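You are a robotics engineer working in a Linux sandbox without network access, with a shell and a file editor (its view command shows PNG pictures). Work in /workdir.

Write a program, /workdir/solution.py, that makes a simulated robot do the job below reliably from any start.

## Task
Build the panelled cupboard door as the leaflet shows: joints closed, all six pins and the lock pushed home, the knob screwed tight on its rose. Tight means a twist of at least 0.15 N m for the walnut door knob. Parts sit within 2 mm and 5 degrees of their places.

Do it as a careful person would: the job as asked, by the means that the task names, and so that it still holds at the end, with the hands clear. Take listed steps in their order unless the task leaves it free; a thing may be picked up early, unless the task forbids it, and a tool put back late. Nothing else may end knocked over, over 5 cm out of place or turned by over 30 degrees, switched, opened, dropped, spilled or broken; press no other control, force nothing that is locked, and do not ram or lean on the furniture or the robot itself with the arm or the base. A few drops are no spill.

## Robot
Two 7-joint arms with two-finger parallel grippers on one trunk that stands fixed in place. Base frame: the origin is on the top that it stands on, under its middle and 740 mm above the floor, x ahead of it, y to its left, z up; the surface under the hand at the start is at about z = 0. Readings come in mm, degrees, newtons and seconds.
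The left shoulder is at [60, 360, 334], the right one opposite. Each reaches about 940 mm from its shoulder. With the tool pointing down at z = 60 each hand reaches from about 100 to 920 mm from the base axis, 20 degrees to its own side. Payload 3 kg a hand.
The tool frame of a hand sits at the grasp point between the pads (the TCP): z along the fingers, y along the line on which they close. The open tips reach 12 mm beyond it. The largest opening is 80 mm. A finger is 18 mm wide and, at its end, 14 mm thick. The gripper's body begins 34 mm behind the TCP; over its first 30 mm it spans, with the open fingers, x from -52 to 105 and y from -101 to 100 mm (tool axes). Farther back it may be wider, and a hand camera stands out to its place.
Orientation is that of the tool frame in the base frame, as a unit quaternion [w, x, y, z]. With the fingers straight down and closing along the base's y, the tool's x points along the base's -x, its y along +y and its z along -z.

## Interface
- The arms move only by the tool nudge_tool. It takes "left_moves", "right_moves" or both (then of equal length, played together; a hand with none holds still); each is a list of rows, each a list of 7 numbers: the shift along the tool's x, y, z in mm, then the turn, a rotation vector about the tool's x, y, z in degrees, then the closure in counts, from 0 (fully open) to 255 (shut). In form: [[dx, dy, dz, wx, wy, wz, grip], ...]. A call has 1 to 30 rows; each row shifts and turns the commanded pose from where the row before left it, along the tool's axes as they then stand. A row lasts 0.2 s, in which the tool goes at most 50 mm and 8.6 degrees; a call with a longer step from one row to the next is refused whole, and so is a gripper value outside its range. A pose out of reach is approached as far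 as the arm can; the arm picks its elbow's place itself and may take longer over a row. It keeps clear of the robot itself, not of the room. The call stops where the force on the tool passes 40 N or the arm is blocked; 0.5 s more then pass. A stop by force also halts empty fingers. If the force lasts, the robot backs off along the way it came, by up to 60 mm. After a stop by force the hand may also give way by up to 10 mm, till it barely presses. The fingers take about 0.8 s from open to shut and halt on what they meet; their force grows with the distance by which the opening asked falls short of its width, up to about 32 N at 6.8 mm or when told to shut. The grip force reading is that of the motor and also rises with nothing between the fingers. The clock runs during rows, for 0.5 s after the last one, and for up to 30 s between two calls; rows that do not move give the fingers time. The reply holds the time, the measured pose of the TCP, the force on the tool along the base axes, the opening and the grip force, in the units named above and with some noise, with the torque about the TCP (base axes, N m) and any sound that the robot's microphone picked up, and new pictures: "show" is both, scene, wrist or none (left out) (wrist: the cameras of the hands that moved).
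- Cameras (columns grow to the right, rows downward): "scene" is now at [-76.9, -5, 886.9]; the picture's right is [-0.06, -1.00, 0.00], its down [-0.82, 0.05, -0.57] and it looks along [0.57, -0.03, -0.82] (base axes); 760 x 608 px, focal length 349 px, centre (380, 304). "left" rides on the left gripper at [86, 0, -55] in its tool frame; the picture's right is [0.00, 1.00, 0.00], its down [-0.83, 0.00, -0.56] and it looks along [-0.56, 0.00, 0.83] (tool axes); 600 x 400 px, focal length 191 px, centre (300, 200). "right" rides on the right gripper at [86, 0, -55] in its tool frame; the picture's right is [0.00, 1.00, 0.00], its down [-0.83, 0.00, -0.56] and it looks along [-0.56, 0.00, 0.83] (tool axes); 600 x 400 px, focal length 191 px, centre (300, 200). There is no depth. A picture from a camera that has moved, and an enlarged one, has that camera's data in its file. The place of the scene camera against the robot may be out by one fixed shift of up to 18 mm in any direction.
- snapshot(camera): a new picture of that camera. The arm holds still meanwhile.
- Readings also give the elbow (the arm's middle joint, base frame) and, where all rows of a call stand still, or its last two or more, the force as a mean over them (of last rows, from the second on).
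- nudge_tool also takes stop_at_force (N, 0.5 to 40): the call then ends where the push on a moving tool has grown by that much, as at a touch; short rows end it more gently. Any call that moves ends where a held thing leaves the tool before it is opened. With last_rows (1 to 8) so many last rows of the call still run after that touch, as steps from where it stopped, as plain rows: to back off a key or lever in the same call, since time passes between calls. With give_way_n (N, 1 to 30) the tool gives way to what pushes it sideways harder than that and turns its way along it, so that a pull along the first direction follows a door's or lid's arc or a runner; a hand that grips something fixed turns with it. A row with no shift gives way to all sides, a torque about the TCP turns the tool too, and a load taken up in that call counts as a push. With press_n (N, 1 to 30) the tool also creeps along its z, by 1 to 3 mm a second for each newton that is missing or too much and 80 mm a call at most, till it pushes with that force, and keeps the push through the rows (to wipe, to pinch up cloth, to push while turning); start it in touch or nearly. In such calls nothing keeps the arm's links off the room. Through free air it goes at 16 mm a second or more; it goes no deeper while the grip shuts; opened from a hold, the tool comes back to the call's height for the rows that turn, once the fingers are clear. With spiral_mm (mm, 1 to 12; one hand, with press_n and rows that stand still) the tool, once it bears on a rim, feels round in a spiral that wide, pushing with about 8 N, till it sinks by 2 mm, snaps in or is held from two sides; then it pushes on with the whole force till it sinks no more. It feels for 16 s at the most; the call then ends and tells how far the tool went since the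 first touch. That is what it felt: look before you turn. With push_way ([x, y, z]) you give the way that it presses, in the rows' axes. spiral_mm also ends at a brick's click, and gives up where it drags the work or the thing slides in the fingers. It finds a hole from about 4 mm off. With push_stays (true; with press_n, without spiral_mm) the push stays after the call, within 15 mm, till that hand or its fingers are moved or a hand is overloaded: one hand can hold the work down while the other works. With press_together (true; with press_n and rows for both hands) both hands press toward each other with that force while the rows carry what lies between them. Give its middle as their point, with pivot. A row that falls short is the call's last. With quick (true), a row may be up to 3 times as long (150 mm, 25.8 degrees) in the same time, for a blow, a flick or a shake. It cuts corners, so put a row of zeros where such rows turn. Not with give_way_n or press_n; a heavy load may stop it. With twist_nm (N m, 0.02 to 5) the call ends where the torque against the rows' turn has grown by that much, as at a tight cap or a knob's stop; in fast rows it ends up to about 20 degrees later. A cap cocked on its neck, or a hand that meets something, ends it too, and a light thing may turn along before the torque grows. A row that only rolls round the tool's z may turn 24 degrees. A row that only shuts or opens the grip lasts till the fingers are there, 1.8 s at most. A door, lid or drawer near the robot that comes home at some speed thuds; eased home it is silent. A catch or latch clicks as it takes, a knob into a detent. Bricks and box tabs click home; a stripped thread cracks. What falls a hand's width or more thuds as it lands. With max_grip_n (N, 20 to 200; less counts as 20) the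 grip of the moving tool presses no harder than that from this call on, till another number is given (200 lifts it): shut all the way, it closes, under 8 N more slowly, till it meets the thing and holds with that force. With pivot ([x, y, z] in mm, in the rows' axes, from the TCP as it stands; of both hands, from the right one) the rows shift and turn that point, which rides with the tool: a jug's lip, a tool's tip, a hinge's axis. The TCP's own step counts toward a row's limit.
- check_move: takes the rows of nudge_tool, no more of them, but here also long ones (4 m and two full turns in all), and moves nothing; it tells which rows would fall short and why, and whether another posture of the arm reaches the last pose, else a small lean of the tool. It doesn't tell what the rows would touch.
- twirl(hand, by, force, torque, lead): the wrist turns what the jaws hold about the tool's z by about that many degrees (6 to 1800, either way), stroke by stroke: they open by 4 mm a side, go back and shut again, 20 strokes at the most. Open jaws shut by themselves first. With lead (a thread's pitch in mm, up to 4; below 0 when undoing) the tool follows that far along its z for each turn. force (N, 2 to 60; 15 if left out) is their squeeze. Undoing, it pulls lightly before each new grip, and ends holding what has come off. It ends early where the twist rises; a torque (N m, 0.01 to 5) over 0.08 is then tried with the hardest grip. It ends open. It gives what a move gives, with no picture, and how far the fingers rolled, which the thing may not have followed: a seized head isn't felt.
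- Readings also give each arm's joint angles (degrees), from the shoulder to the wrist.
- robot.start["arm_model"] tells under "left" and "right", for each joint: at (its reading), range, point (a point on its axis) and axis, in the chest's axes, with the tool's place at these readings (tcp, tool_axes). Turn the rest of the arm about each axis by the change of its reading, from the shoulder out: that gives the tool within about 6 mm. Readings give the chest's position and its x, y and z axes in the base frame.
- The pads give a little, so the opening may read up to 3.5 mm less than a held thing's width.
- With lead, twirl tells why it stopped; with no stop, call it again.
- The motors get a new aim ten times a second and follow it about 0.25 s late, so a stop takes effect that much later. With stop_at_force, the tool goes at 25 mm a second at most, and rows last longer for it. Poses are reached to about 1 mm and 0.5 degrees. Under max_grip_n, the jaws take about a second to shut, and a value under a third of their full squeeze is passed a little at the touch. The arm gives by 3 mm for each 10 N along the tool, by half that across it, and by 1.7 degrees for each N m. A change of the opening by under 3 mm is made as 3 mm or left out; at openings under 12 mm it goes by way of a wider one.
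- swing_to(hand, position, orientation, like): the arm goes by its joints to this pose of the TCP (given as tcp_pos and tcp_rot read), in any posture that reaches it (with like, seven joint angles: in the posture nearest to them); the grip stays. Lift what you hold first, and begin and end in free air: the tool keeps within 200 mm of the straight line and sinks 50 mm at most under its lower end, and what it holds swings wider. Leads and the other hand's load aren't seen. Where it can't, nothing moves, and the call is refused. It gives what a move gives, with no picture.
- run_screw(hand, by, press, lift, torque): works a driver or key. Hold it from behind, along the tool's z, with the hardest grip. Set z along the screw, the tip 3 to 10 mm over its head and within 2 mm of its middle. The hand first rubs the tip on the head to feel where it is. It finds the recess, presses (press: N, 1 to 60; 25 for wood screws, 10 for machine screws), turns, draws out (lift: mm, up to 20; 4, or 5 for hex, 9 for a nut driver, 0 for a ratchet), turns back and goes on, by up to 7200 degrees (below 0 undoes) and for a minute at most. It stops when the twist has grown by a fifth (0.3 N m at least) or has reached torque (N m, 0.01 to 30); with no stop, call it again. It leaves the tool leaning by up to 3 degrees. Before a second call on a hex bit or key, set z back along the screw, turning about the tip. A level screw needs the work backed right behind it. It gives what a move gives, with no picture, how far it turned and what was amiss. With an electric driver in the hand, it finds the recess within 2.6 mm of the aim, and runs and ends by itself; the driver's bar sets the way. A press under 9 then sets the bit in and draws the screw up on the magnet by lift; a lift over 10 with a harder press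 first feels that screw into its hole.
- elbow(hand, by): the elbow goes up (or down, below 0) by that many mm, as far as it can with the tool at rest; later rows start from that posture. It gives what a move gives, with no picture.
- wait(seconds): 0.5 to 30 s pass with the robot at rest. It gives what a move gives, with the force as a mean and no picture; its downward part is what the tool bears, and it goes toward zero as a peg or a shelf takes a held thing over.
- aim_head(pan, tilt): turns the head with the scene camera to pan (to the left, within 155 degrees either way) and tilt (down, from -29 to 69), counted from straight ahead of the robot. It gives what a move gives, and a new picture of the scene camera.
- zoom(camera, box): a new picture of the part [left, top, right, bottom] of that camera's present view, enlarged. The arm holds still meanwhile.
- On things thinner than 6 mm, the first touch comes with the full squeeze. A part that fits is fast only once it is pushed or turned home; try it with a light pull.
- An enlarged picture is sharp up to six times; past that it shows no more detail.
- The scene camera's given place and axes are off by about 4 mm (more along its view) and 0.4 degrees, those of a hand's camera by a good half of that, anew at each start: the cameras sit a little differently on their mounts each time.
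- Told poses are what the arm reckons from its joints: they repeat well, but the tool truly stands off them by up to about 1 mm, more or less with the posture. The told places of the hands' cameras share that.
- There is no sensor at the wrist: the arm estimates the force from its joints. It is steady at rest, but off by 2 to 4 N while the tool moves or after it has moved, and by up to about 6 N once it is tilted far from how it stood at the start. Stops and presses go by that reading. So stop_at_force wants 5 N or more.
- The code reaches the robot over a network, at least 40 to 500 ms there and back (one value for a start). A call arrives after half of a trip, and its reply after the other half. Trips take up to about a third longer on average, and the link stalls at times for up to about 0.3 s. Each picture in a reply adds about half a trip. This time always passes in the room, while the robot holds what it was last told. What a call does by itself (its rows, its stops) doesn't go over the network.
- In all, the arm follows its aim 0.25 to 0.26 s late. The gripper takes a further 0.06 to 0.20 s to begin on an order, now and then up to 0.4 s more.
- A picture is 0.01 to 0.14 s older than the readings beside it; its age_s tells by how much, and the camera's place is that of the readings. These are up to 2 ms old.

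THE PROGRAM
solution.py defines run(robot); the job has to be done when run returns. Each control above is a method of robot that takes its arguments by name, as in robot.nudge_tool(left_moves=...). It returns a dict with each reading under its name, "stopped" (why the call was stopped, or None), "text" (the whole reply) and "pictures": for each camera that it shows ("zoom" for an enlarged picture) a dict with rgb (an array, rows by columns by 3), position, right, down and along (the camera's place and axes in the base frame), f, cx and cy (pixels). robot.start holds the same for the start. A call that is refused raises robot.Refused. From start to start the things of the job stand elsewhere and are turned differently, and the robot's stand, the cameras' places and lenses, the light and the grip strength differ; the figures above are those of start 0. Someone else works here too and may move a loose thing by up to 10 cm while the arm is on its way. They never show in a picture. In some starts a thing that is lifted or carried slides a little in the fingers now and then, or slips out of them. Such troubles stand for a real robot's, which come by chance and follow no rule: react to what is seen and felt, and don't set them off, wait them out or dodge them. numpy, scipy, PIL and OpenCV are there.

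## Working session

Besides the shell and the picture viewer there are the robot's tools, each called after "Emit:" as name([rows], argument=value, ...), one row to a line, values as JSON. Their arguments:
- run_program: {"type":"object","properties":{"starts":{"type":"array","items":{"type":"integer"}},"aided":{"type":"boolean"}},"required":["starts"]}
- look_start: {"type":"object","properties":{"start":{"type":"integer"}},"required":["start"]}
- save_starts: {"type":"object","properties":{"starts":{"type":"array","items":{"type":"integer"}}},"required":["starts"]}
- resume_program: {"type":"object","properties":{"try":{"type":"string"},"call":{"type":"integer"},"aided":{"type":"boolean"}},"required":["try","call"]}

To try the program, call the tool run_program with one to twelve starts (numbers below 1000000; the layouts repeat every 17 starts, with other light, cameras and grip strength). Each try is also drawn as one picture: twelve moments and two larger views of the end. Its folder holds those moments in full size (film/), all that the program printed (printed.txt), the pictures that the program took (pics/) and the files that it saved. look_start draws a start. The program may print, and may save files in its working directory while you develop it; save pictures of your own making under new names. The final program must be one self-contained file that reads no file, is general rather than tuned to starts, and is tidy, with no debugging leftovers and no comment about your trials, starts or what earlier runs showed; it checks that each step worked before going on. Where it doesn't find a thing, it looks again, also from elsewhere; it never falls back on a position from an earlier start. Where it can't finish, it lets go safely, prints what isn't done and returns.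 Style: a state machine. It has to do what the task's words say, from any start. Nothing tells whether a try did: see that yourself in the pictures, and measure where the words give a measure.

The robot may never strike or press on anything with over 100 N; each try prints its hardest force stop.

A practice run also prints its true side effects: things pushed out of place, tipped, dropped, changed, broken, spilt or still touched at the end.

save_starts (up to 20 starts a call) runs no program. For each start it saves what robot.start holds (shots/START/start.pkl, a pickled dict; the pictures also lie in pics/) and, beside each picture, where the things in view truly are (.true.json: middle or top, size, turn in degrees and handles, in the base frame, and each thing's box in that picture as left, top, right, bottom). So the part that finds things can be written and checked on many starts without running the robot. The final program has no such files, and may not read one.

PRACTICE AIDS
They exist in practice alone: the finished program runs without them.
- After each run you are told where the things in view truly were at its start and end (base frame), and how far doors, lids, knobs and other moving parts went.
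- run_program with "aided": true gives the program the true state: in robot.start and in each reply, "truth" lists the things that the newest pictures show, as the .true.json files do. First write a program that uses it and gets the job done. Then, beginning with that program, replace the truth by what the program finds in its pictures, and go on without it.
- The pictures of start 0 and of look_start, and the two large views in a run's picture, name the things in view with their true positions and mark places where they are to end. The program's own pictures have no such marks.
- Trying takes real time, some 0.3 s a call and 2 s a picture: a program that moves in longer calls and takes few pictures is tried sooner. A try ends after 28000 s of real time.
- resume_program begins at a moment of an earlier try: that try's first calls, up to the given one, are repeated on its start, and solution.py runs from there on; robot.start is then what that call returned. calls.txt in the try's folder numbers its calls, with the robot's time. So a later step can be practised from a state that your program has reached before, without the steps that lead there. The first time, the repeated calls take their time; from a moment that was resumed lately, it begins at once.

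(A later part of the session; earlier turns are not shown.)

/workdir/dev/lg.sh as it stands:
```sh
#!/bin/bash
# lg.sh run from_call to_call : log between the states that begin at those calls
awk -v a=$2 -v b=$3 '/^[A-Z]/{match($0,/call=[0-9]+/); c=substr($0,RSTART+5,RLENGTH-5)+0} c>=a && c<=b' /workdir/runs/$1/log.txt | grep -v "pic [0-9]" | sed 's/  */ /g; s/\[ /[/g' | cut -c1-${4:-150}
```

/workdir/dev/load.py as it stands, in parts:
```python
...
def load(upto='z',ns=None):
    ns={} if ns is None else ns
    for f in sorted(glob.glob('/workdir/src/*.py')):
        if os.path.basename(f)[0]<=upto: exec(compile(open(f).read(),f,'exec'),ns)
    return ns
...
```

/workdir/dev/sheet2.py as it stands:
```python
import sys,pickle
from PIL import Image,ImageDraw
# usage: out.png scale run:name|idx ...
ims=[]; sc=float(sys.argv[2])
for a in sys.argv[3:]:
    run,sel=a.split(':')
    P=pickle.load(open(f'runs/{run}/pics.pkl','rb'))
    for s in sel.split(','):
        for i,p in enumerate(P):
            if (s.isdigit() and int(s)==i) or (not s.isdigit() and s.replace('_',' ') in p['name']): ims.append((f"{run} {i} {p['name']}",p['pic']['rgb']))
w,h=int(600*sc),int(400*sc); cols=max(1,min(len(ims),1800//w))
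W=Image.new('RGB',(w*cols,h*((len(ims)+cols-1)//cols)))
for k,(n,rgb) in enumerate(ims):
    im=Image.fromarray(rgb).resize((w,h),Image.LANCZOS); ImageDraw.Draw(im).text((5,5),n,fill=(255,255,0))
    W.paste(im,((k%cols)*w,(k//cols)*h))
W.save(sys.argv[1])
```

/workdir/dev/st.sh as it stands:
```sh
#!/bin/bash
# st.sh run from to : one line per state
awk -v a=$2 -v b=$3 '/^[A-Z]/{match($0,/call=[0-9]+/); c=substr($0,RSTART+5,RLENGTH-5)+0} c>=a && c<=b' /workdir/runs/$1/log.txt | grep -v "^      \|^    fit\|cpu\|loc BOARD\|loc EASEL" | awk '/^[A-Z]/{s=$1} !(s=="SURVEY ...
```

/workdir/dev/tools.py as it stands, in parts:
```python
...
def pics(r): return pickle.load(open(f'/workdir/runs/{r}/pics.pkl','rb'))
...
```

```bash
cd /workdir && awk '/^INSPECT closing/{c=$NF} /^    at/ && c{print c,$0} /^CLOSE_UP/{exit}' runs/037_start217/log.txt | tr -s ' ' | tr '\n' ';' | cut -c1-1200; echo; python3 - <<'EOF'
import pickle
P=pickle.load(open('/workdir/runs/037_start217/pics.pkl','rb'))
print([i for i,p in enumerate(P) if p['name']=='inspect closing stile'])
EOF
dev/st.sh 037_start214 600 730 200 | grep "lock" | cut -c1-150
```

```text
call=356 at [157.1 0.1 9.1 y0.3 t0] ;call=374 at [143.8 0.7 9.1 y-0.1 t0] ;call=384 at [143.6 1.6 9.1 y0.1 t0] ;call=394 at [143.7 1.8 9.1 y-0.2 t0] ;call=404 at [143.7 1.8 9.1 y-0.1 t0] ;call=414 at [143.6 2.1 9.1 y0.2 t0] ;call=432 at [143.8 1.9 9.0 y0.1 t0] ;call=442 at [143.8 2.1 9.0 y0.2 t0] ;call=452 at [143.8 2.1 9.0 y-0.2 t0] ;call=462 at [143.9 2.2 9.1 y0.1 t0] ;call=480 at [142.0 1.8 9.1 y-1.5 t0] ;call=490 at [141.3 1.6 9.1 y-2.2 t0] ;call=500 at [141.3 1.4 9.1 y-2.3 t0] ;call=510 at [141.2 1.3 9.1 y-2.2 t0] ;call=520 at [141.3 1.3 9.0 y-2.2 t0] ;call=530 at [141.2 1.4 9.0 y-2.2 t0] ;call=540 at [141.1 1.3 9.0 y-2.3 t0] ;call=550 at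 [141.2 1.3 9.1 y-2.3 t0] ;call=560 at [141.2 1.4 9.0 y-2.3 t0] ;call=570 at [141.1 1.3 9.0 y-2.3 t0] ;call=580 at [141.2 1.1 9.0 y-2.3 t0] ;call=590 at [139.0 1.0 9.0 y-1.4 t0] ;call=609 at [123.9 0.4 9.0 y0.1 t0] done;

[59, 60, 61, 62, 63, 64, 65, 66, 67, 68, 69, 70, 71, 72, 73, 74, 75, 76, 77, 78, 79, 80, 81]
EXAMINE lock @610; true [73.9 368.5] z[9.0, 36.0] y-38 t0; true [73.9 368.5] z[9.0, 36.0] y-38 t0; loc LOCK 0.85[73.6 368.1 9.0 y-2.5 t0]; course righ
GRASP lock @617; grip [-0.4 -0.1 31.7] 0.0
CARRY lock @622; true [126.7 39.4] z[52.0, 79.0] y-0 t0; true [126.7 39.4] z[52.0, 79.0] y-0 t0; door moved [0.2 -0.2 -0.1 y0.0 t0]; grip [-0.4 -0.1 3
SET_DOWN lock @626
INSPECT lock @633; true [127.5 39.6] z[11.0, 38.0] y-0 t0; door moved [-0.1 -0.6 0.1 y0.0 t0]; at [126.9 39.9 12.6 y-0.4 t0] 
PRESS lock @637
INSPECT lock @644; true [127.6 40.1] z[11.0, 38.0] y-0 t0; door moved [0.1 0.2 -0.0 y-0.0 t0]; at [126.9 39.8 12.6 y0.2 t0] 
PRESS lock @648
INSPECT lock @654; true [127.5 39.9] z[11.0, 38.0] y-0 t0; door moved [0.3 0.2 -0.1 y-0.0 t0]; at [126.9 39.9 12.6 y0.7 t0] 
PRESS lock @658
INSPECT lock @664; true [128.2 39.8] z[11.0, 38.0] y-0 t0; door moved [0.3 0.3 -0.1 y-0.0 t0]; at [126.9 39.9 12.6 y0.1 t0] 
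PRESS lock @668
INSPECT lock @674; true [127.9 39.6] z[11.0, 38.0] y-0 t0; door moved [0.1 -0.2 -0.0 y0.0 t0]; at [127.0 39.9 12.5 y1.1 t0] 
PRESS lock @678
INSPECT lock @684; true [127.8 40.7] z[11.0, 38.0] y-0 t0; door moved [0.2 0.1 0.0 y-0.0 t0]; at [126.9 39.9 12.7 y0.2 t0] 
PRESS lock @688
INSPECT lock @694; true [128.6 40.6] z[11.0, 38.0] y-0 t0; door moved [0.2 0.4 0.1 y-0.1 t0]; at [126.9 39.9 12.7 y0.5 t0] 
PRESS lock @698
INSPECT lock @704; true [127.3 40.4] z[11.0, 38.0] y0 t0; door moved [0.1 0.0 -0.0 y-0.0 t0]; at [127.0 39.9 12.3 y0.6 t0] done
```

```bash
cd /workdir && python3 dev/sheet2.py tmp/a.png 1 037_start217:59,60,63,70,79,80; dev/lg.sh 037_start217 360 384 | cut -c1-130 | grep -v "fit\|loc\|true"
```

```text
LINE_UP closing stile t=498 call=360
 #363 nudge l [90. -126.9 65.8] y-89 w44.5 g0 F[2.3 -0.2 1.8] j3=20 e524 
 #364 nudge l [90.1 -126.7 65.8] y-90 w0.0 g20 F[2.3 -0.2 1.8] j3=20 e524 
 #365 nudge l [90.4 -126.3 24.9] y-90 w0.0 g20 F[-0.5 1.6 -0.3] j3=18 e502 
 #366 nudge l [89.7 -118. 24.9] y-90 w0.0 g20 F[-0.4 -1. 1.1] j3=17 e505 
 #367 nudge l [89.3 -122.6 25.1] y-90 w0.0 g20 F[1.7 0.7 1.3] j3=18 e503 
 splay [np.float64(1.7), np.float64(0.6)]
PUSH closing stile t=509 call=367
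 #370 nudge l [192.6 -0.5 66.2] y-0 w0.0 g20 F[0.8 -1.4 1.9] j3=2 e527 
 #371 nudge l [192.6 -0.6 66.2] y-0 w79.9 g0 F[0.8 -1.4 2. ] j3=2 e527 
 #372 nudge l [192.6 0.2 25.3] y-0 w79.9 g0 F[-0.3 1.6 1.6] j3=1 e503 
 #373 nudge l [171.3 0.2 25.2] y0 w79.9 g0 F[1.4 -2.5 1.2] j3=1 e515 TOUCH 
 #374 nudge l [175.8 0.4 24.8] y-0 w79.9 g0 F[1.1 -0.2 0.5] j3=1 e512 
INSPECT closing stile t=521 call=374
 #377 nudge l [100. -0.4 164.8] y-0 w79.9 g0 F[-0.4 0.2 0.7] j3=2 e611 
 door moved [-0.1 0.3 -0.2 y0.1 t0] now [438.1 46.0 -0.1 y-0.2 t0]
 at [143.8 0.7 9.1 y-0.1 t0] 
LINE_UP closing stile t=524 call=378
 splay [np.float64(-0.8), np.float64(0.5)]
PUSH closing stile t=524 call=378
 #381 nudge l [178.7 -0. 66.4] y-0 w79.9 g0 F[0.8 1.8 1.2] j3=1 e534 
 #382 nudge l [178.9 -0.1 25.2] y-0 w79.9 g0 F[0.1 1.6 2.4] j3=2 e511 
 #383 nudge l [171.3 0.1 25.4] y0 w79.9 g0 F[2.3 0.5 1.2] j3=1 e515 TOUCH 
 #384 nudge l [176.7 0.3 25.3] y0 w79.9 g0 F[1.9 -1.1 1.2] j3=1 e512 
INSPECT closing stile t=531 call=384
 #387 nudge l [99.4 0.2 164.9] y-0 w79.9 g0 F[1.7 -1.9 0.5] j3=3 e611 
 door moved [-0.1 -0.2 0.2 y0.0 t0] now [438.0 45.8 0.1 y-0.1 t0]
 at [143.6 1.6 9.1 y0.1 t0] 
```

View /workdir/tmp/a.png

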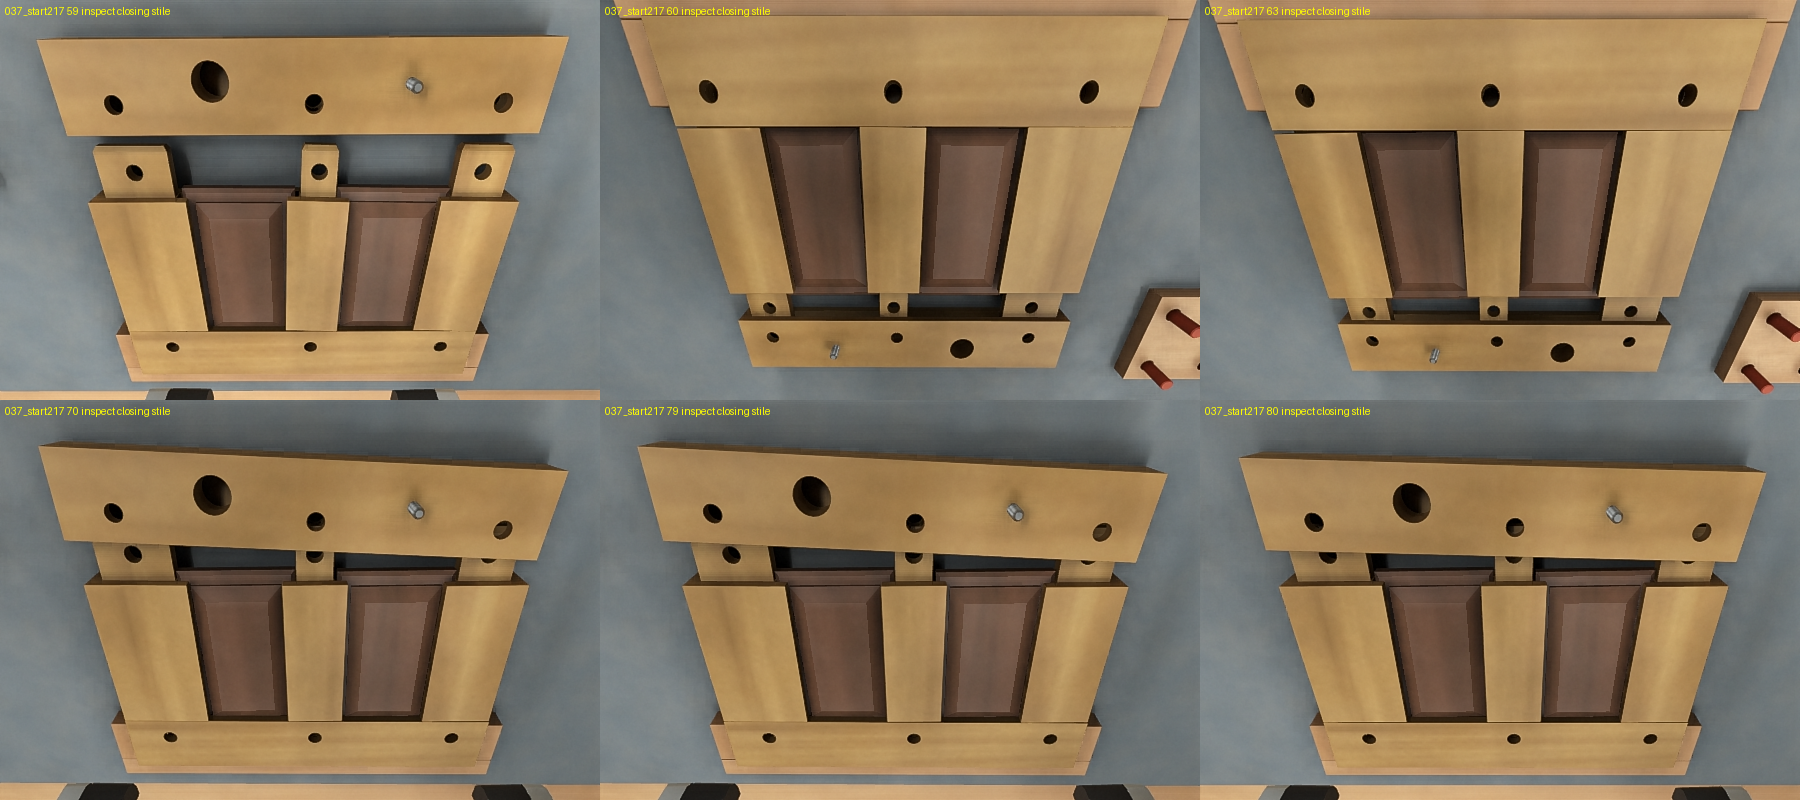

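```bash
cd /workdir && wc -l src/*.py && cat src/f_job.py
```

```text
  122 src/a_geometry.py
  175 src/b_kit.py
  378 src/c_vision.py
  173 src/d_arm.py
  178 src/e_bench.py
  736 src/f_job.py
 1762 total


# ---------------------------------------------------------------------------
# The state machine
# ---------------------------------------------------------------------------

MAX_STEPS = 100  # for each place
BOARD_SPREAD = (30, 30, 20, 0.5, 0.5, 8)
WIDE_REACHES = (6, 5, 4, 3, 2, 1.2, 0.8)
POKES = np.vstack([np.zeros(3), circle(1.1, 0, count=6), circle(2.2, 0, count=12)])
KNOB_TWIST, KNOB_LEAD = 0.25, 0.8


class State(Enum):
    FIND_BOARD = auto()
    CALIBRATE = auto()
    SURVEY = auto()
    CHOOSE = auto()
    LOOK_AROUND = auto()
    MAKE_ROOM = auto()
    EXAMINE = auto()
    GRASP = auto()
    CARRY = auto()
    SET_DOWN = auto()
    INSPECT = auto()
    GUIDE = auto()
    LINE_UP = auto()
    PUSH = auto()
    PRESS = auto()
    TURN_LOCK = auto()
    SCREW = auto()
    CLOSE_UP = auto()
    SQUARE_UP = auto()
    RECOVER = auto()
    FINISH = auto()
    END = auto()


@dataclass
class Errand:
    """A loose thing that is to be brought to one of some poses in the door's frame."""
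    thing: Fit
    goals: list = ()
    place: Place = None  # none if it is only put aside or back
    hold: Hold = None  # while it is held
    returning: bool = False

    @property
    def exact(self):
        """Whether the thing may have to find a hole or a stud."""
        return self.thing.shape.round and bool(self.place or self.returning)


@dataclass
class Course:
    """Hand poses for an arm to go through, and what they are to bring about."""
    cost: float
    hands: list
    opening: float
    hold: Hold = None
    goal: Pose = None
    arm: Arm = None


def hover(hand, shape, turned=0.0):
    """The pose above a hand's pose from which a part is examined."""
    return tool(*hand.pos[:2], 105 if shape.round else 135, heading(hand) + turned)


class Builder:
    """Each state is a method that does one step, checks it and returns the next state."""

    def __init__(self, robot):
        readings = dict(robot.start)
        self.robot, self.bench, self.scene = robot, Bench(), Camera()
        self.arms = [Arm(robot, side, readings) for side in ("left", "right")]
        self.calibrated = self.closed = self.square = False
        self.overview = self.place = self.errand = self.course = self.trouble = None

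    def run(self):
        state, steps = State.FIND_BOARD, Counter()
        while state is not State.END:
            steps[self.place] += 1
            if steps[self.place] > MAX_STEPS and not self.holding():
                state, self.trouble = State.FINISH, self.trouble or "no headway"
            try:
                state = getattr(self, state.name.lower())()
            except (Setback, self.robot.Refused) as trouble:
                self.trouble = trouble
                state = State.END if state is State.FINISH else State.RECOVER
        missing = [place.name for place in self.bench.places if not place.done] + ["squaring up"] * (not self.square)
        print(f"Not done: {', '.join(missing)} (last trouble: {self.trouble})." if missing else "The door is built.")

    # -- Moving and looking ---------------------------------------------------

    def holding(self):
        return bool(self.errand and self.errand.hold and self.arm.holds(self.errand.hold.width))

    def travel(self, goal):
        """Go to the goal, or above it if it is low, by the lowest clear way; returns whether there is one."""
        arm, obstacles, boxes = self.arm, self.bench.obstacles(), hand_boxes(self.arm.opening)
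        if self.holding():
            boxes.append(self.errand.hold.grip.inv @ self.errand.thing.shape.corners)

        def above(pose, floor):
            return pose.moved(UP * max(0, floor - (pose @ np.vstack(boxes))[:, 2].min()))

        def clear(pose):
            return self.bench.clearance(arm, pose, boxes, obstacles) > 5

        start, goal = arm.pose, above(goal, SAFE_Z)
        for extra in (0, 18, 45, 90, 160, 240):
            rise, end = (above(pose, SAFE_Z + extra) for pose in (start, goal))
            way = [rise] * bool(rise.pos[2] > start.pos[2] + 1) + [end] + [goal] * bool(end.pos[2] > goal.pos[2] + 1 and clear(goal))
            if all(map(clear, arm.path(rise, end, 30, 15))) and arm.reaches(*way):
                arm.move(*way, step=20 if self.holding() else 40)
                return True
        return False

    def go_above(self, goal):
        if not self.travel(goal):
            raise Setback(f"no clear way for the {self.arm.side} arm")

    def go_home(self):
        if length(self.arm.pose.pos - self.arm.home.pos) > 10:
            self.go_above(self.arm.home)
            self.arm.untwist()

    def use(self, arm):
        """Only one arm is out at a time."""
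        if arm is not self.arm:
            self.go_home()
            self.arm = arm

    def best(self, courses, but=None, arms=None):
        """The easiest of the courses that an arm can run with clear fingers, if there is one."""
        obstacles, rated = self.bench.obstacles(but), []
        for arm, course in itertools.product(arms or self.arms, courses):
            rolls = [arm.roll(hand) for hand in (arm.pose, *course.hands)]
            cost = course.cost + sum(map(arm.strain, course.hands)) + np.abs(np.diff(rolls)).sum() / 240 + 0.3 * (arm is not self.arm)
            if cost < np.inf:
                room = min(self.bench.clearance(arm, hand, hand_boxes(course.opening), obstacles) for hand in course.hands)
                if room > 1.5:
                    rated.append(replace(course, cost=cost + max(0, 7 - room) / 3, arm=arm))
        for course in sorted(rated, key=lambda course: course.cost)[:20]:
            if course.arm is not self.arm:
                self.go_home()
            if course.arm.reaches(*(pose for hand in course.hands for pose in (hand.moved(UP * 50), hand, hand.moved(UP * 50)))):
                return course
        return None

    def approach(self, hands, opening, arms=None):
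        """Bring a hand above the easiest of some poses and return that pose."""
        course = self.best([Course(0, [hand.moved(UP * 35)], opening) for hand in hands], arms=arms)
        if not course:
            raise Setback("a pose is out of reach")
        self.use(course.arm)
        hand = course.hands[0].moved(-UP * 35)
        self.go_above(hand)
        self.arm.grip(opening)
        return hand

    def descend(self, hand):
        level = hand.at_height((hand.pos[2] + self.arm.pose.pos[2]) / 2)
        if self.arm.move(level, hand, step=5, touch=TOUCH_N + 2) and self.arm.pose.pos[2] > hand.pos[2] + 2.5:
            raise Setback("the fingers met something on their way down")

    def observe(self, wish, shown, framed):
        """A picture of the `framed` points from about the wished hand pose, with the `shown` ones in sight."""
        arm, eye, options = self.arm, wish @ CAMERA_MOUNT.pos, []
        shifts = np.vstack([np.outer((0, 30, 60, 110), UP), circle(40, 0, count=8), circle(80, 40, count=8)])
        for shift, yaw, tilt in itertools.product(shifts, range(-150, 181, 30), (0, 20, -20)):
            rot = tool(0, 0, 0, heading(wish) + yaw, tilt).rot
            hand = Pose(eye + shift - rot @ CAMERA_MOUNT.pos, rot)
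            options.append((length(shift) / 40 + abs(yaw) / 60 + abs(tilt) / 15 + arm.strain(hand), hand))
        obstacles, boxes = self.bench.obstacles(), hand_boxes(arm.opening)
        usable = (hand for cost, hand in sorted(options, key=lambda option: option[0])
                  if cost < np.inf and arm.would_show(hand, shown) and self.bench.clearance(arm, hand, boxes, obstacles) > 8)
        if not any(self.travel(hand) for hand in itertools.islice(usable, 15)):
            raise Setback("no place to look from")
        return arm.look(framed)

    def tiles(self, board):
        """The two halves of the board, enlarged by the scene camera."""
        boxes = (zoom_box(self.overview, board @ rectangle(span(255), (-20 * side, 520 * side), 10)) for side in (1, -1))
        return [View(self.robot.zoom(camera="scene", box=one)["pictures"]["zoom"], self.scene) for one in boxes]

    def find_stile(self, view, stile):
        expected = self.bench.door @ stile.at
        seen = fit([view], stile.shape, expected, (4, 4, 1.5, 0.5, 0.5, 2), WIDE_REACHES)
        if seen.support < 0.6:
            seen = max([seen, *locate([view], stile.shape, [expected], 30)], key=lambda one: one.support)
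        if seen.support < FOUND or abs(wrap(seen.pose.yaw - expected.yaw)) > 20:
            raise Setback(f"the {stile.name} is not where it was")
        return seen.pose.levelled(seen.pose.pos[2])

    def align(self, view, shape):
        """Take the door's frame from one of its stiles in a hand's picture."""
        stile = self.bench.place_of(shape)
        for thing in self.bench.built():
            if thing.shape.round:
                view.hide([thing.pose @ solid for solid in thing.shape.solids])
        self.bench.door = self.find_stile(view, stile) @ stile.at.inv

    def stile_under(self, place):
        return CLOSING if place.shape.round and place.home.pos[0] > 62 else HANGING

    # -- Finding things -------------------------------------------------------

    def find_board(self):
        """Find the board, which way round it lies, and the easel."""
        bench = self.bench
        for arm in self.arms:
            self.use(arm)
        self.go_home()
        for gaze in (None, (0, 55), (25, 50), (-25, 50)):
            if gaze:
                self.robot.aim_head(pan=gaze[0], tilt=gaze[1])
            self.overview = View(self.robot.snapshot(camera="scene")["pictures"]["scene"], self.scene)
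            boards = locate([self.overview], BOARD, [flat(500, 0)], 400, (0,), spread=BOARD_SPREAD)
            if boards:
                break
        else:
            raise Setback("the kit board is not in sight")
        tiles = self.tiles(boards[0].pose)
        board = fit(tiles, BOARD, boards[0].pose, BOARD_SPREAD, WIDE_REACHES[:5]).pose
        tiles[0].balance(board @ BOARD.cloud)
        self.register(board, board.levelled(0))
        doors = [board.levelled(0) @ way @ BOARD_IN_DOOR.inv for way in (Pose(), HALF_TURN)]
        bench.door = max(doors, key=lambda door: sum(fit(tiles, shape, door @ pose, (2,) * 6).support for shape, pose in FIXTURES[:2]))
        feet = locate([self.overview], EASEL_FOOT, [bench.door @ flat(-250, 0)], 250, (0,), spread=(30, 30, 1, 0.5, 0.5, 8))
        easels = [foot.pose if abs(wrap(foot.pose.yaw - bench.door.yaw)) < 90 else foot.pose @ HALF_TURN for foot in feet]
        # If the easel cannot be made out, all the room behind the board is left to it.
        bench.easel = np.vstack([pose @ EASEL for pose in easels or [bench.door @ flat(-185, y) for y in span(120)]])
        return State.SURVEY if self.calibrated else State.CALIBRATE

    def register(self, seen, true):
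        """Correct the scene camera so that it sees the board where it truly is."""
        self.scene.correction = self.overview.told.inv @ true @ seen.inv @ self.overview.pose

    def calibrate(self):
        """Learn how each hand's camera sits by looking at the hanging stile from four sides."""
        bench, board = self.bench, self.bench.board
        for arm in self.arms:
            self.use(arm)
            stile, fits = bench.door @ flat(0, 0, BOARD_Z), []
            for roll, height in ((135, 170), (45, 110), (-45, 170), (-135, 110)):
                spot = stile @ [40, 0, height - BOARD_Z]
                view = self.observe(tool(*spot, arm.easy_heading(spot) + roll * arm.sign),
                                    stile.pos[None], stile @ grown(HANGING.corners, 20 if fits else 50))
                if not fits:
                    view.balance(stile @ box(range(30, 110, 10), range(-100, 101, 10), [0]))
                fits += [one for one in locate([view], HANGING, [stile], 45) if abs(wrap(one.pose.yaw - stile.yaw)) < 20]
                stile = fits[-1].pose.levelled(BOARD_Z) if fits else stile
            if len(fits) < 3:
                raise Setback(f"the {arm.side} camera did not make out the hanging stile")
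            for _ in range(2):
                arm.camera.correction, stile = camera_correction(fits, stile)
                fits = [fit([one.edges[0].view], HANGING, stile, (2, 2, 2, 1, 1, 1)) for one in fits]
            bench.door = stile.at_height(0)
        self.register(board, bench.board)
        self.calibrated = True
        return State.FIND_BOARD

    def survey(self):
        """With the arms out of the way, see where the loose parts are."""
        self.go_home()
        tiles = self.tiles(self.bench.board)
        self.bench.take_stock(tiles)
        return State.CHOOSE

    def look_around(self):
        """The scene camera has missed a part: search the board and its surroundings with the hands' cameras."""
        bench, shape = self.bench, self.place.shape
        last = self.errand.thing.pose if self.errand else bench.board
        zones = [bench.board @ flat(x, y) for x in (-150, 0, 150) for y in (-400, -200, 0, 200, 400)]
        things = []
        for zone in sorted(zones, key=lambda zone: length(zone.pos - last.pos)):
            arm = min(self.arms, key=lambda arm: abs(length(zone.pos - arm.shoulder) - 560) + 100 * (arm is not self.arm))
            self.use(arm)
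            area = zone @ grown(np.zeros((1, 3)), 90 + shape.size)
            view = self.observe(tool(*zone.pos[:2], 200, arm.easy_heading(zone.pos)), zone @ grown(np.zeros((1, 3)), 60), area)
            things = distinct(things + locate([view], shape, [zone], 110, floors(shape), known=bench.known(shape)), 1)
            if things and things[0].support > FAIR:
                break
        if not things:
            bench.refuted = []
            raise Setback(f"the {self.place.name} is nowhere to be seen")
        bench.loose += things
        return State.CHOOSE

    # -- Bringing a part to its place -----------------------------------------

    def plan(self, errand, arms=None, pose=None):
        """The best way to take a thing, were it at `pose`, and bring it to one of the goals (or just to take it)."""
        thing, shape, courses = replace(errand.thing, pose=pose or errand.thing.pose), errand.thing.shape, []
        if errand.place and thing.toppled and shape is not PIN:
            return None
        for hold in holds(thing):
            first, opening = hold.hand.moved(UP * 4 * hold.grounded), hold.width + PLAY
            for goal in errand.goals:
                last = (self.bench.door @ goal @ hold.grip).moved(-UP * 3 * (shape in STORED_AT and goal.pos[2] > 15))
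                if last.axis[2] < -0.2:
                    cost = hold.cost + 0.5 * shape.round * abs((goal @ hold.grip).rot[0, 1])
                    courses.append(Course(cost, [first, last], opening, hold, goal))
< truncated lines 315-456 >
... raise Setback("the jaws did not close on the part")
        self.bench.loose.remove(errand.thing)
        miss = (arm.pose.pos - hold.hand.pos) * [1, 1, not hold.grounded] @ hold.hand.rot
        errand.goals, errand.hold = [self.course.goal], replace(hold, hand=hold.hand @ Pose(miss * [1, 0, 1]))
        return State.CARRY

    def check_hold(self):
        """See whether the thing has slid in the fingers."""
        arm, hold, shape = self.arm, self.errand.hold, self.errand.thing.shape
        if not self.holding():
            raise Setback("the part slipped out of the fingers")
        hand, held = arm.pose, arm.pose @ hold.grip.inv
        view = arm.look(grown(held @ shape.corners, 15))
        spread = (1.5, 0.3, 6, 0.5, 0.5, 1) if shape.round else (6, 0.5, 4, 1, 6, 1)
        shifts = [(0, 0, 0), (0, 0, 4), (0, 0, 8), (6, 0, 0), (-6, 0, 0)]
        unmoved, *others = (fit([view], shape, held.moved(hand.rot @ shift), spread, WIDE_REACHES[2:], hand.rot) for shift in shifts)
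        seen = max([unmoved, *others], key=lambda one: one.support + 0.1 * (one is unmoved))
        slide = held.inv @ seen.pose
        if seen.support > 0.7 and (length(slide @ shape.middle - shape.middle) > 2.5 or length(turn_of(slide.rot)) > 4):
            hold.hand = hold.part @ seen.pose.inv @ hand

    def carry(self):
        """Carry the thing above its goal, then see how it sits in the fingers and just where its hole is."""
        arm, errand, shape = self.arm, self.errand, self.errand.thing.shape
        hand, aims = self.bench.door @ errand.goals[0] @ errand.hold.grip, errand.place and shape.round
        self.go_above(tool(*hand.pos, heading(hand)) if aims else hand)
        self.check_hold()
        if aims:
            stile = self.stile_under(errand.place)
            view = arm.look(self.bench.door @ self.bench.place_of(stile).at @ grown(stile.corners, 8))
            view.hide([arm.pose @ errand.hold.grip.inv @ solid for solid in shape.solids])
            self.align(view, stile)
        return State.SET_DOWN

    def lower(self, hand):
        """Lower the held thing to the hand's pose, and on to its home in a hole; returns whether it got there."""
        place, shape = self.errand.place, self.errand.thing.shape
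        if self.arm.feel(hand, -UP) > (1.8 if self.errand.exact else 7):
            return False
        if place and shape in (PIN, ROSE, LOCK) and hand.tilt > 170:
            return self.arm.feel(hand.moved(place.home.pos - place.start.pos), -UP, beyond=2) < 8
        return True

    def set_down(self):
        """Lower the thing until it is felt to bear; on the rim of a hole, try again a little aside."""
        arm, errand, place, shape = self.arm, self.errand, self.errand.place, self.errand.thing.shape
        hand, width = self.bench.door @ errand.goals[0] @ errand.hold.grip, errand.hold.width
        self.closed = self.closed and not place
        self.go_above(hand)
        for shift in POKES if errand.exact else POKES[:1]:
            if shift.any():
                height = max(arm.pose.pos[2], hand.pos[2] + 2) + 3
                arm.move(arm.pose.at_height(height), hand.moved(shift).at_height(height), step=10)
            if self.lower(hand.moved(shift)):
                break
        else:
            raise Setback("the part did not go down to its place")
        if not self.holding():
            raise Setback("the part slipped out of the fingers")
        errand.hold = None
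        if place:
            place.at = place.home if shape.round else place.start
        if place and shape is KNOB:
            return State.SCREW
        arm.grip(width + PLAY)
        return State.INSPECT if place else State.SURVEY

    # -- Getting a part home --------------------------------------------------

    def inspect(self):
        """See how far the part is from home, and what will get it there."""
        bench, place, shape = self.bench, self.place, self.place.shape
        stile, (x, y, _) = bench.place_of(self.stile_under(place)), place.home.pos
        stops = [(x, y, 100)] if shape.round else [(100, y / 2, 165), (place.start.pos[0] + 35, y, 70), (x, y, 70)]
        course = self.best([Course(0, [bench.door @ tool(*stop, yaw) for stop in stops], 40) for yaw in (0, 180)])
        if not course:
            raise Setback("the door is out of reach")
        self.use(course.arm)
        part = bench.door @ np.vstack([pose @ shape.corners for pose in (place.home, place.at)])
        both = np.vstack([part, bench.door @ stile.at @ stile.shape.corners])
        view = self.observe(course.hands[0], part if shape.round else both, grown(both, 10))
        in_sight = view.open.copy()
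        self.align(view, stile.shape)
        view.open = in_sight
        seen = self.find_sunk(view) if shape.round else self.find_in_lane(view)
        if seen.support < FOUND:
            place.at = None
            raise Setback(f"the {place.name} is not at its place")
        place.at = bench.door.inv @ seen.pose
        out, aside, high = place.at.pos - place.home.pos
        if shape is KNOB and (high > 3.5 or not place.tight):
            return State.SCREW
        if shape in (PIN, ROSE, LOCK) and high > 1.5:
            return State.PRESS
        if shape is LOCK and abs(place.at.yaw) > 2:
            return State.TURN_LOCK
        if not shape.round and place.joint_gap > (1.0 if shape is PANEL else 0.8):
            if shape is CLOSING:
                self.find_outer_rails(view)
                return State.GUIDE if out > 24 and abs(aside) > 0.5 else State.LINE_UP
            return State.PUSH if shape is PANEL and out < 70 else State.GUIDE
        place.done = True
        return State.SURVEY

    def find_sunk(self, view):
        place = self.place
        view.floor = DOOR_Z + (3 if place.shape is KNOB else -1)
        starts = (self.bench.door @ place.home.moved(UP * high) for high in (0, 3, 6, 9, 12))
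        seen = max((fit([view], place.shape, start, (0.4, 0.4, 4, 1, 1, 1), (2, 2, 1.2, 0.8)) for start in starts),
                   key=lambda one: one.support)
        return replace(seen, pose=along_slot([view], seen.pose)) if place.shape is LOCK else seen

    def find_in_lane(self, view):
        place, door = self.place, self.bench.door
        for other in self.bench.places:
            if other.done and not other.shape.round and other.shape is not PANEL and place.shape is not CLOSING:
                view.hide([door @ other.at @ solid for solid in other.shape.solids])
        starts = (door @ place.home.moved(AHEAD * out) for out in np.arange(0, place.start.pos[0] - place.home.pos[0] + 8, 6))
        return max((fit([view], place.shape, start, (6, 3, 0.7, 0.5, 0.5, 3), WIDE_REACHES[2:], door.rot) for start in starts),
                   key=lambda one: one.evidence)

    def find_outer_rails(self, view):
        door = self.bench.door
        for rail in self.bench.outer_rails():
            rail.at = door.inv @ fit([view], rail.shape, door @ rail.home, (2, 3, 0.7, 0.5, 0.5, 4), WIDE_REACHES, door.rot).pose

    def guide(self):
        """Take the part where it lies, line it up and slide it toward home as far as the fingers can follow."""
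        arm, place, shape, door = self.arm, self.place, self.place.shape, self.bench.door
        grip = {PANEL: flat(25, 0), CLOSING: flat(0, 17, 0, 90)}.get(shape, Pose()) @ tool(0, 0, GRIP_HEIGHT.get(shape, 15))
        lying = place.at.levelled(BOARD_Z)
        hand = self.approach([door @ lying @ grip @ way for way in (Pose(), HALF_TURN)], shape.width + PLAY, [arm])
        self.descend(hand)
        arm.grip(0)
        if not arm.holds(shape.width):
            raise Setback(f"the jaws did not close on the {place.name}")
        grip, inward = (door @ lying).inv @ hand, -door.rot[:, 0]
        end = place.home.moved(AHEAD * {PANEL: 57, CLOSING: 30}.get(shape, 0))
        back = place.start if abs(lying.pos[1] - end.pos[1]) > 2.5 or shape is CLOSING else lying
        try:
            for aside in (0, 0.9, -0.9, 1.8, -1.8):
                line = door @ end.moved(LEFT * aside) @ grip
                out = max((line.pos - arm.pose.pos) @ inward + 3 * bool(aside), back.pos[0] - end.pos[0] if not aside else 0)
                arm.move(line.moved(-inward * out), step=5, touch=TOUCH_N + 2)
                if arm.feel(line, inward, beyond=4 * (shape not in (PANEL, CLOSING))) < 3:
                    break
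        finally:
            arm.grip(shape.width + PLAY)
        return State.INSPECT

    def push_part(self, place, frame, opening, beyond):
        """Push a part home with the fingers' edges, against the x axis of a frame given in the door's.

        Returns whether there was room for that; if not, the thing in the way becomes the errand.
        """
        edge, home = ((frame.inv @ pose @ place.shape.corners)[:, 0].max() for pose in (place.at, place.home))
        blockers = self.bench.blockers([frame @ box((home, edge + 2 * PAD + 12), span(opening / 2 + 20), (-25, 30))])
        if blockers:
            self.errand = Errand(blockers[0])
            return False
        frame = self.bench.door @ frame
        hand = self.approach([frame @ tool(edge + PAD + 7, 0, 0, yaw) for yaw in (0, 180)], opening, [self.arm])
        self.descend(hand)
        inward = -frame.rot[:, 0]
        self.arm.feel(hand.moved(inward * (edge + 7 - home)), inward, beyond=beyond)
        self.arm.move(self.arm.pose.moved(-5 * inward))
        return True

    def line_up(self):
        """The panels may have spread the outer rails: push them back, so that their tenons meet the mortises."""
        for rail in self.bench.outer_rails():
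            if rail.splay > 1 and not self.push_part(rail, rail.home.at_height(25) @ flat(28, 0, 0, -90 * rail.groove), 0, 0):
                return State.MAKE_ROOM
        return State.PUSH

    def push(self):
        place = self.place
        opening, beyond = (20, 1) if place.shape is PANEL else (FULL_OPENING, 4)
        return State.INSPECT if self.push_part(place, place.home.at_height(25), opening, beyond) else State.MAKE_ROOM

    def press(self):
        """Press a part home with the closed fingertips."""
        place = self.place
        top = self.bench.door @ place.home @ [0, 0, place.shape.height + TIP]
        opening = 12 * (place.shape is ROSE)
        hand = self.approach([tool(*top, self.bench.door.yaw + yaw) for yaw in range(0, 360, 90)], opening, [self.arm])
        short = self.arm.feel(hand, -UP, FIRM_N, 10)
        self.arm.move(self.arm.pose.moved(UP * 15), touch=FIRM_N)
        if short > 6:
            place.at = None
            raise Setback(f"the {place.name} is stuck and has to come out again")
        return State.INSPECT

    def take_in_place(self):
        """Shut the jaws on a turned part that sits at its place."""
        arm, place, door = self.arm, self.place, self.bench.door
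        centre = door @ place.at @ [0, 0, GRIP_HEIGHT[place.shape]]
        self.descend(self.approach([tool(*centre, door.yaw + yaw) for yaw in (0, 180)], place.shape.width + PLAY, [arm]))
        arm.grip(0)
        if not arm.holds(place.shape.width):
            raise Setback(f"the jaws did not close on the {place.name}")

    def turn_lock(self):
        """Turn the lock in its hole until the key slot runs across the stile."""
        self.take_in_place()
        self.arm.move(self.arm.pose @ flat(0, 0, 0, self.place.at.yaw))
        self.arm.grip(LOCK.width + PLAY)
        return State.INSPECT

    def screw(self):
        """Turn the knob down on its stud until the twist says that it is tight; a cocked one is first undone."""
        arm, place = self.arm, self.place
        if not arm.holds(KNOB.width):
            self.take_in_place()
        if place.tight:
            arm.readings.update(self.robot.twirl(hand=arm.side, by=-720, force=40, lead=-KNOB_LEAD))
        for _ in range(6):
            arm.readings.update(self.robot.twirl(hand=arm.side, by=1800, force=15, torque=KNOB_TWIST, lead=KNOB_LEAD))
            if arm.readings["stopped"]:
                break
        place.tight = "rose to the torque" in (arm.readings["stopped"] or "")
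        arm.grip(KNOB.width + 14)
        if not place.tight:
            raise Setback("the knob did not come tight")
        return State.INSPECT

    def measure_door(self):
        """See where the closing stile stands against the hanging stile."""
        bench, closing = self.bench, self.bench.place_of(CLOSING)
        stops = [(100, 0, 175), (160, 0, 70), (124, -125, 70), (124, 125, 70)]
        course = self.best([Course(0, [bench.door @ tool(*stop, yaw) for stop in stops], 40) for yaw in (0, 180)])
        self.use(course.arm if course else self.arm)
        both = bench.door @ np.vstack([HANGING.corners, closing.home @ CLOSING.corners])
        view = self.observe(course.hands[0] if course else bench.door @ tool(*stops[0]), both, grown(both, 10))
        self.align(view, HANGING)
        closing.at = bench.door.inv @ self.find_stile(view, closing)
        return closing

    def close_up(self):
        """Pins and knob drag the door about: push it back against the fence when a joint has opened, and at the end."""
        closing = self.measure_door()
        if closing.joint_gap > 1.2 or not self.place:
            if not self.push_part(closing, flat(0, 10, 34), 20, 10):
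                return State.MAKE_ROOM
            closing.at = closing.home
        self.closed = True
        return State.CHOOSE

    def square_up(self):
        """The joints have some play: push the closing stile along until the door is square."""
        closing = self.measure_door()
        aside = closing.at.pos[1]
        self.square = abs(aside) < 0.6
        if self.square:
            return State.FINISH
        frame = closing.home.at_height(25) @ flat(0, 0, 0, 90 * np.sign(aside))
        return State.SQUARE_UP if self.push_part(closing, frame, 0, 0.3) else State.MAKE_ROOM

    # -- When things go wrong, and at the end ---------------------------------

    def let_go(self):
        """Lower what is held until it bears, open the jaws and draw the hand clear."""
        arm, errand = self.arm, self.errand
        held = self.holding()
        if errand:
            errand.hold = None
        if held:
            arm.feel(arm.pose.at_height(TIP), -UP)
        if arm.closure == 255:
            arm.grip(arm.opening + PLAY)
        self.travel(arm.pose.at_height(max(arm.pose.pos[2], 110)))

    def recover(self):
        """Put back what is still held and look at everything afresh."""
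        errand = self.errand
        if self.holding() and not errand.returning:
            self.errand = Errand(errand.thing, [self.bench.door.inv @ errand.hold.part], hold=errand.hold, returning=True)
            return State.CARRY
        self.let_go()
        return State.FIND_BOARD

    def finish(self):
        self.let_go()
        self.go_home()
        return State.END


def run(robot):
    Builder(robot).run()
```

```bash
cd /workdir && sed -n 310,460p src/f_job.py
```

```text
    def take_on(self, errand):
        """Make the errand the present one; returns whether there is a way to do it."""
        self.errand, self.course = errand, self.plan(errand)
        return bool(self.course)

    def choose(self):
        """Decide what the leaflet's next place needs."""
        bench = self.bench
        self.place = place = next((place for place in bench.places if not place.done), None)
        if not self.closed and (not place or place.shape is PIN):
            return State.CLOSE_UP
        if not place:
            return State.SQUARE_UP
        if place.at:
            return State.INSPECT
        things = [thing for thing in bench.loose if thing.shape is place.shape]
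        if not things:
            return State.LOOK_AROUND
        if any(not bench.blockers(place.room, thing) and self.take_on(Errand(thing, place.goals, place)) for thing in things):
            return State.EXAMINE
        self.errand = Errand((bench.blockers(place.room, things[0]) or things)[0])
        return State.MAKE_ROOM

    def put_aside(self, thing):
        """Take on putting a thing where there is room: righted, or else so that it can be righted from there."""
        spots, ways = list(itertools.islice(self.bench.spots(thing), 0, 80, 4)), attitudes(thing)
        for attitude, spot in itertools.product(ways, spots):
            turned = [spot @ flat(0, 0, 0, yaw) for yaw in range(0, 360, 45 if thing.shape.round else 180)]
            righted, goals = ([pose @ way for pose in turned] for way in (ways[0], attitude))
            if attitude is not ways[0]:
                goals = [goal for goal in goals if self.plan(Errand(thing, righted[::2]), pose=self.bench.door @ goal)]
            if goals and self.take_on(Errand(thing, goals)):
                return True
        return False

    def put_one_aside(self, things):
        return any(self.plan(Errand(thing)) and self.put_aside(thing) for thing in things)

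    def make_room(self):
        """Put a thing aside that is in the way or lies awkwardly; if no finger fits beside it, move a neighbour or shove it."""
        thing = self.errand.thing
        if self.put_one_aside([thing]):
            return State.EXAMINE
        if not thing.examined:
            hands = [tool(*thing.pose.pos[:2], 105, yaw) for yaw in range(0, 360, 45)]
            self.look_closely(thing, self.approach(hands, 40))
            return State.CHOOSE
        neighbours = self.bench.neighbours(thing)
        if self.put_one_aside(other for other in neighbours if other.shape is not PIN):
            return State.EXAMINE
        for shift in [] if thing.shape.round else self.bench.shoves(thing):
            if self.plan(Errand(thing), pose=thing.pose.moved(shift * (1 - 6 / length(shift)))):
                return self.shove(thing, shift)
        if self.put_one_aside(neighbours):
            return State.EXAMINE
        raise Setback("a part lies where it cannot be taken")

    def shove(self, thing, shift):
        """Draw a flat part along the board under the closed fingertips."""
        top = thing.pose @ [0, 0, WOOD] + UP * TIP
        hand = self.approach([tool(*top, thing.pose.yaw + yaw) for yaw in range(0, 360, 90)], 0)
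        if abs(self.arm.feel(hand, -UP)) > 4:
            raise Setback("the part to be shoved is not under the fingers")
        self.arm.send(self.arm.rows([self.arm.pose.moved(shift)], 3, 8, 1), press_n=8)
        return State.SURVEY

    def find_again(self, views, thing):
        """Refine a thing's pose from close by; returns whether it is there."""
        shape, bench = thing.shape, self.bench
        others = bench.built() + [other for other in bench.loose if other is not thing]
        heights = floors(shape, thing.pose.pos[2])
        found = locate(views, shape, [thing.pose], 8, heights[:1])
        if not found or found[0].support < FAIR:
            found = locate(views, shape, [thing.pose], 35, heights, known=others)
        if not found:
            return False
        pose = found[0].pose
        if found[0].toppled or (pose.tilt > 3 and not shape.round):
            pose = fit(views, shape, pose, (8, 8, 8, 20, 20, 8)).pose
        alike = not shape.round and shape is not CLOSING
        thing.pose = pose @ HALF_TURN if alike and abs(wrap(pose.yaw - thing.pose.yaw)) > 90 else pose
        return True

    def find_groove(self, rail, hover, groove):
        """Look at both sides of a rail and turn its frame so that the groove is where the door has it."""
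        striped = {1: 0.05, -1: 0.05}
        for side in striped:
            wish = hover.moved(rail.pose.rot @ [0, 115 * side, 0] - 40 * hover.rot[:, 0])
            view = self.observe(wish, rail.pose @ rail.shape.corners, rail.pose @ grown(rail.shape.corners, 20))
            found = self.find_again([view], rail)
            _, aside, above = rail.pose.inv @ view.pose.pos
            if found and side * aside - rail.shape.width / 2 > 0.25 * above:
                striped[side] = stripes(view, rail)
        if max(striped.values()) < 1.5 * min(striped.values()):
            self.bench.refute(rail)
            raise Setback("the rail's groove could not be made out")
        if max(striped, key=striped.get) != groove:
            rail.pose = rail.pose @ HALF_TURN

    def look_closely(self, thing, hand):
        """Look at a thing from above the hand's pose, at a turned one from two sides, and if need be from yet another."""
        shape, corners = thing.shape, thing.pose @ thing.shape.corners
        aside = -80 * np.sign(self.arm.roll(hand))
        for turns in ((aside, 0) if shape.round else (0,), (2 * aside,)):
            views = [self.observe(hover(hand, shape, turned), corners, grown(corners, 30)) for turned in turns][::-1]
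            if self.find_again(views, thing):
                break
        else:
            self.bench.refute(thing)
            raise Setback("a part is not where it was seen")
        if shape is LOCK and not thing.toppled:
            thing.pose = along_slot(views, thing.pose)
        if shape is ROSE and not on_peg(thing.pose) and max(chamfer(view, thing.pose) for view in views) < 0.08:
            thing.pose = thing.pose @ shape.turned(AHEAD * 180)
        thing.examined = True

    def examine(self):
        """Look at the thing from close by, just before it is taken."""
        errand, thing = self.errand, self.errand.thing
        self.use(self.course.arm)
        if errand.place and errand.place.groove:
            self.find_groove(thing, hover(self.course.hands[0], thing.shape), errand.place.groove)
            if not self.take_on(replace(errand, goals=errand.goals[:1])):
                return State.MAKE_ROOM
            self.use(self.course.arm)
        self.look_closely(thing, self.course.hands[0])
        self.course = self.plan(self.errand, [self.arm])
        return State.GRASP if self.course else State.CHOOSE

    def grasp(self):
        arm, errand, hold = self.arm, self.errand, self.course.hold
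        arm.grip(hold.width + PLAY)
        self.go_above(hold.hand)
        self.descend(hold.hand.moved(UP * 5 * hold.grounded))
        if hold.grounded and arm.feel(hold.hand, -UP, beyond=3) > 3:
            raise Setback("the fingers met something on their way down")
        arm.grip(0)
        if not arm.holds(hold.width):
            raise Setback("the jaws did not close on the part")
        self.bench.loose.remove(errand.thing)
        miss = (arm.pose.pos - hold.hand.pos) * [1, 1, not hold.grounded] @ hold.hand.rot
        errand.goals, errand.hold = [self.course.goal], replace(hold, hand=hold.hand @ Pose(miss * [1, 0, 1]))
        return State.CARRY

    def check_hold(self):
        """See whether the thing has slid in the fingers."""
        arm, hold, shape = self.arm, self.errand.hold, self.errand.thing.shape
        if not self.holding():
            raise Setback("the part slipped out of the fingers")
        hand, held = arm.pose, arm.pose @ hold.grip.inv
        view = arm.look(grown(held @ shape.corners, 15))
```

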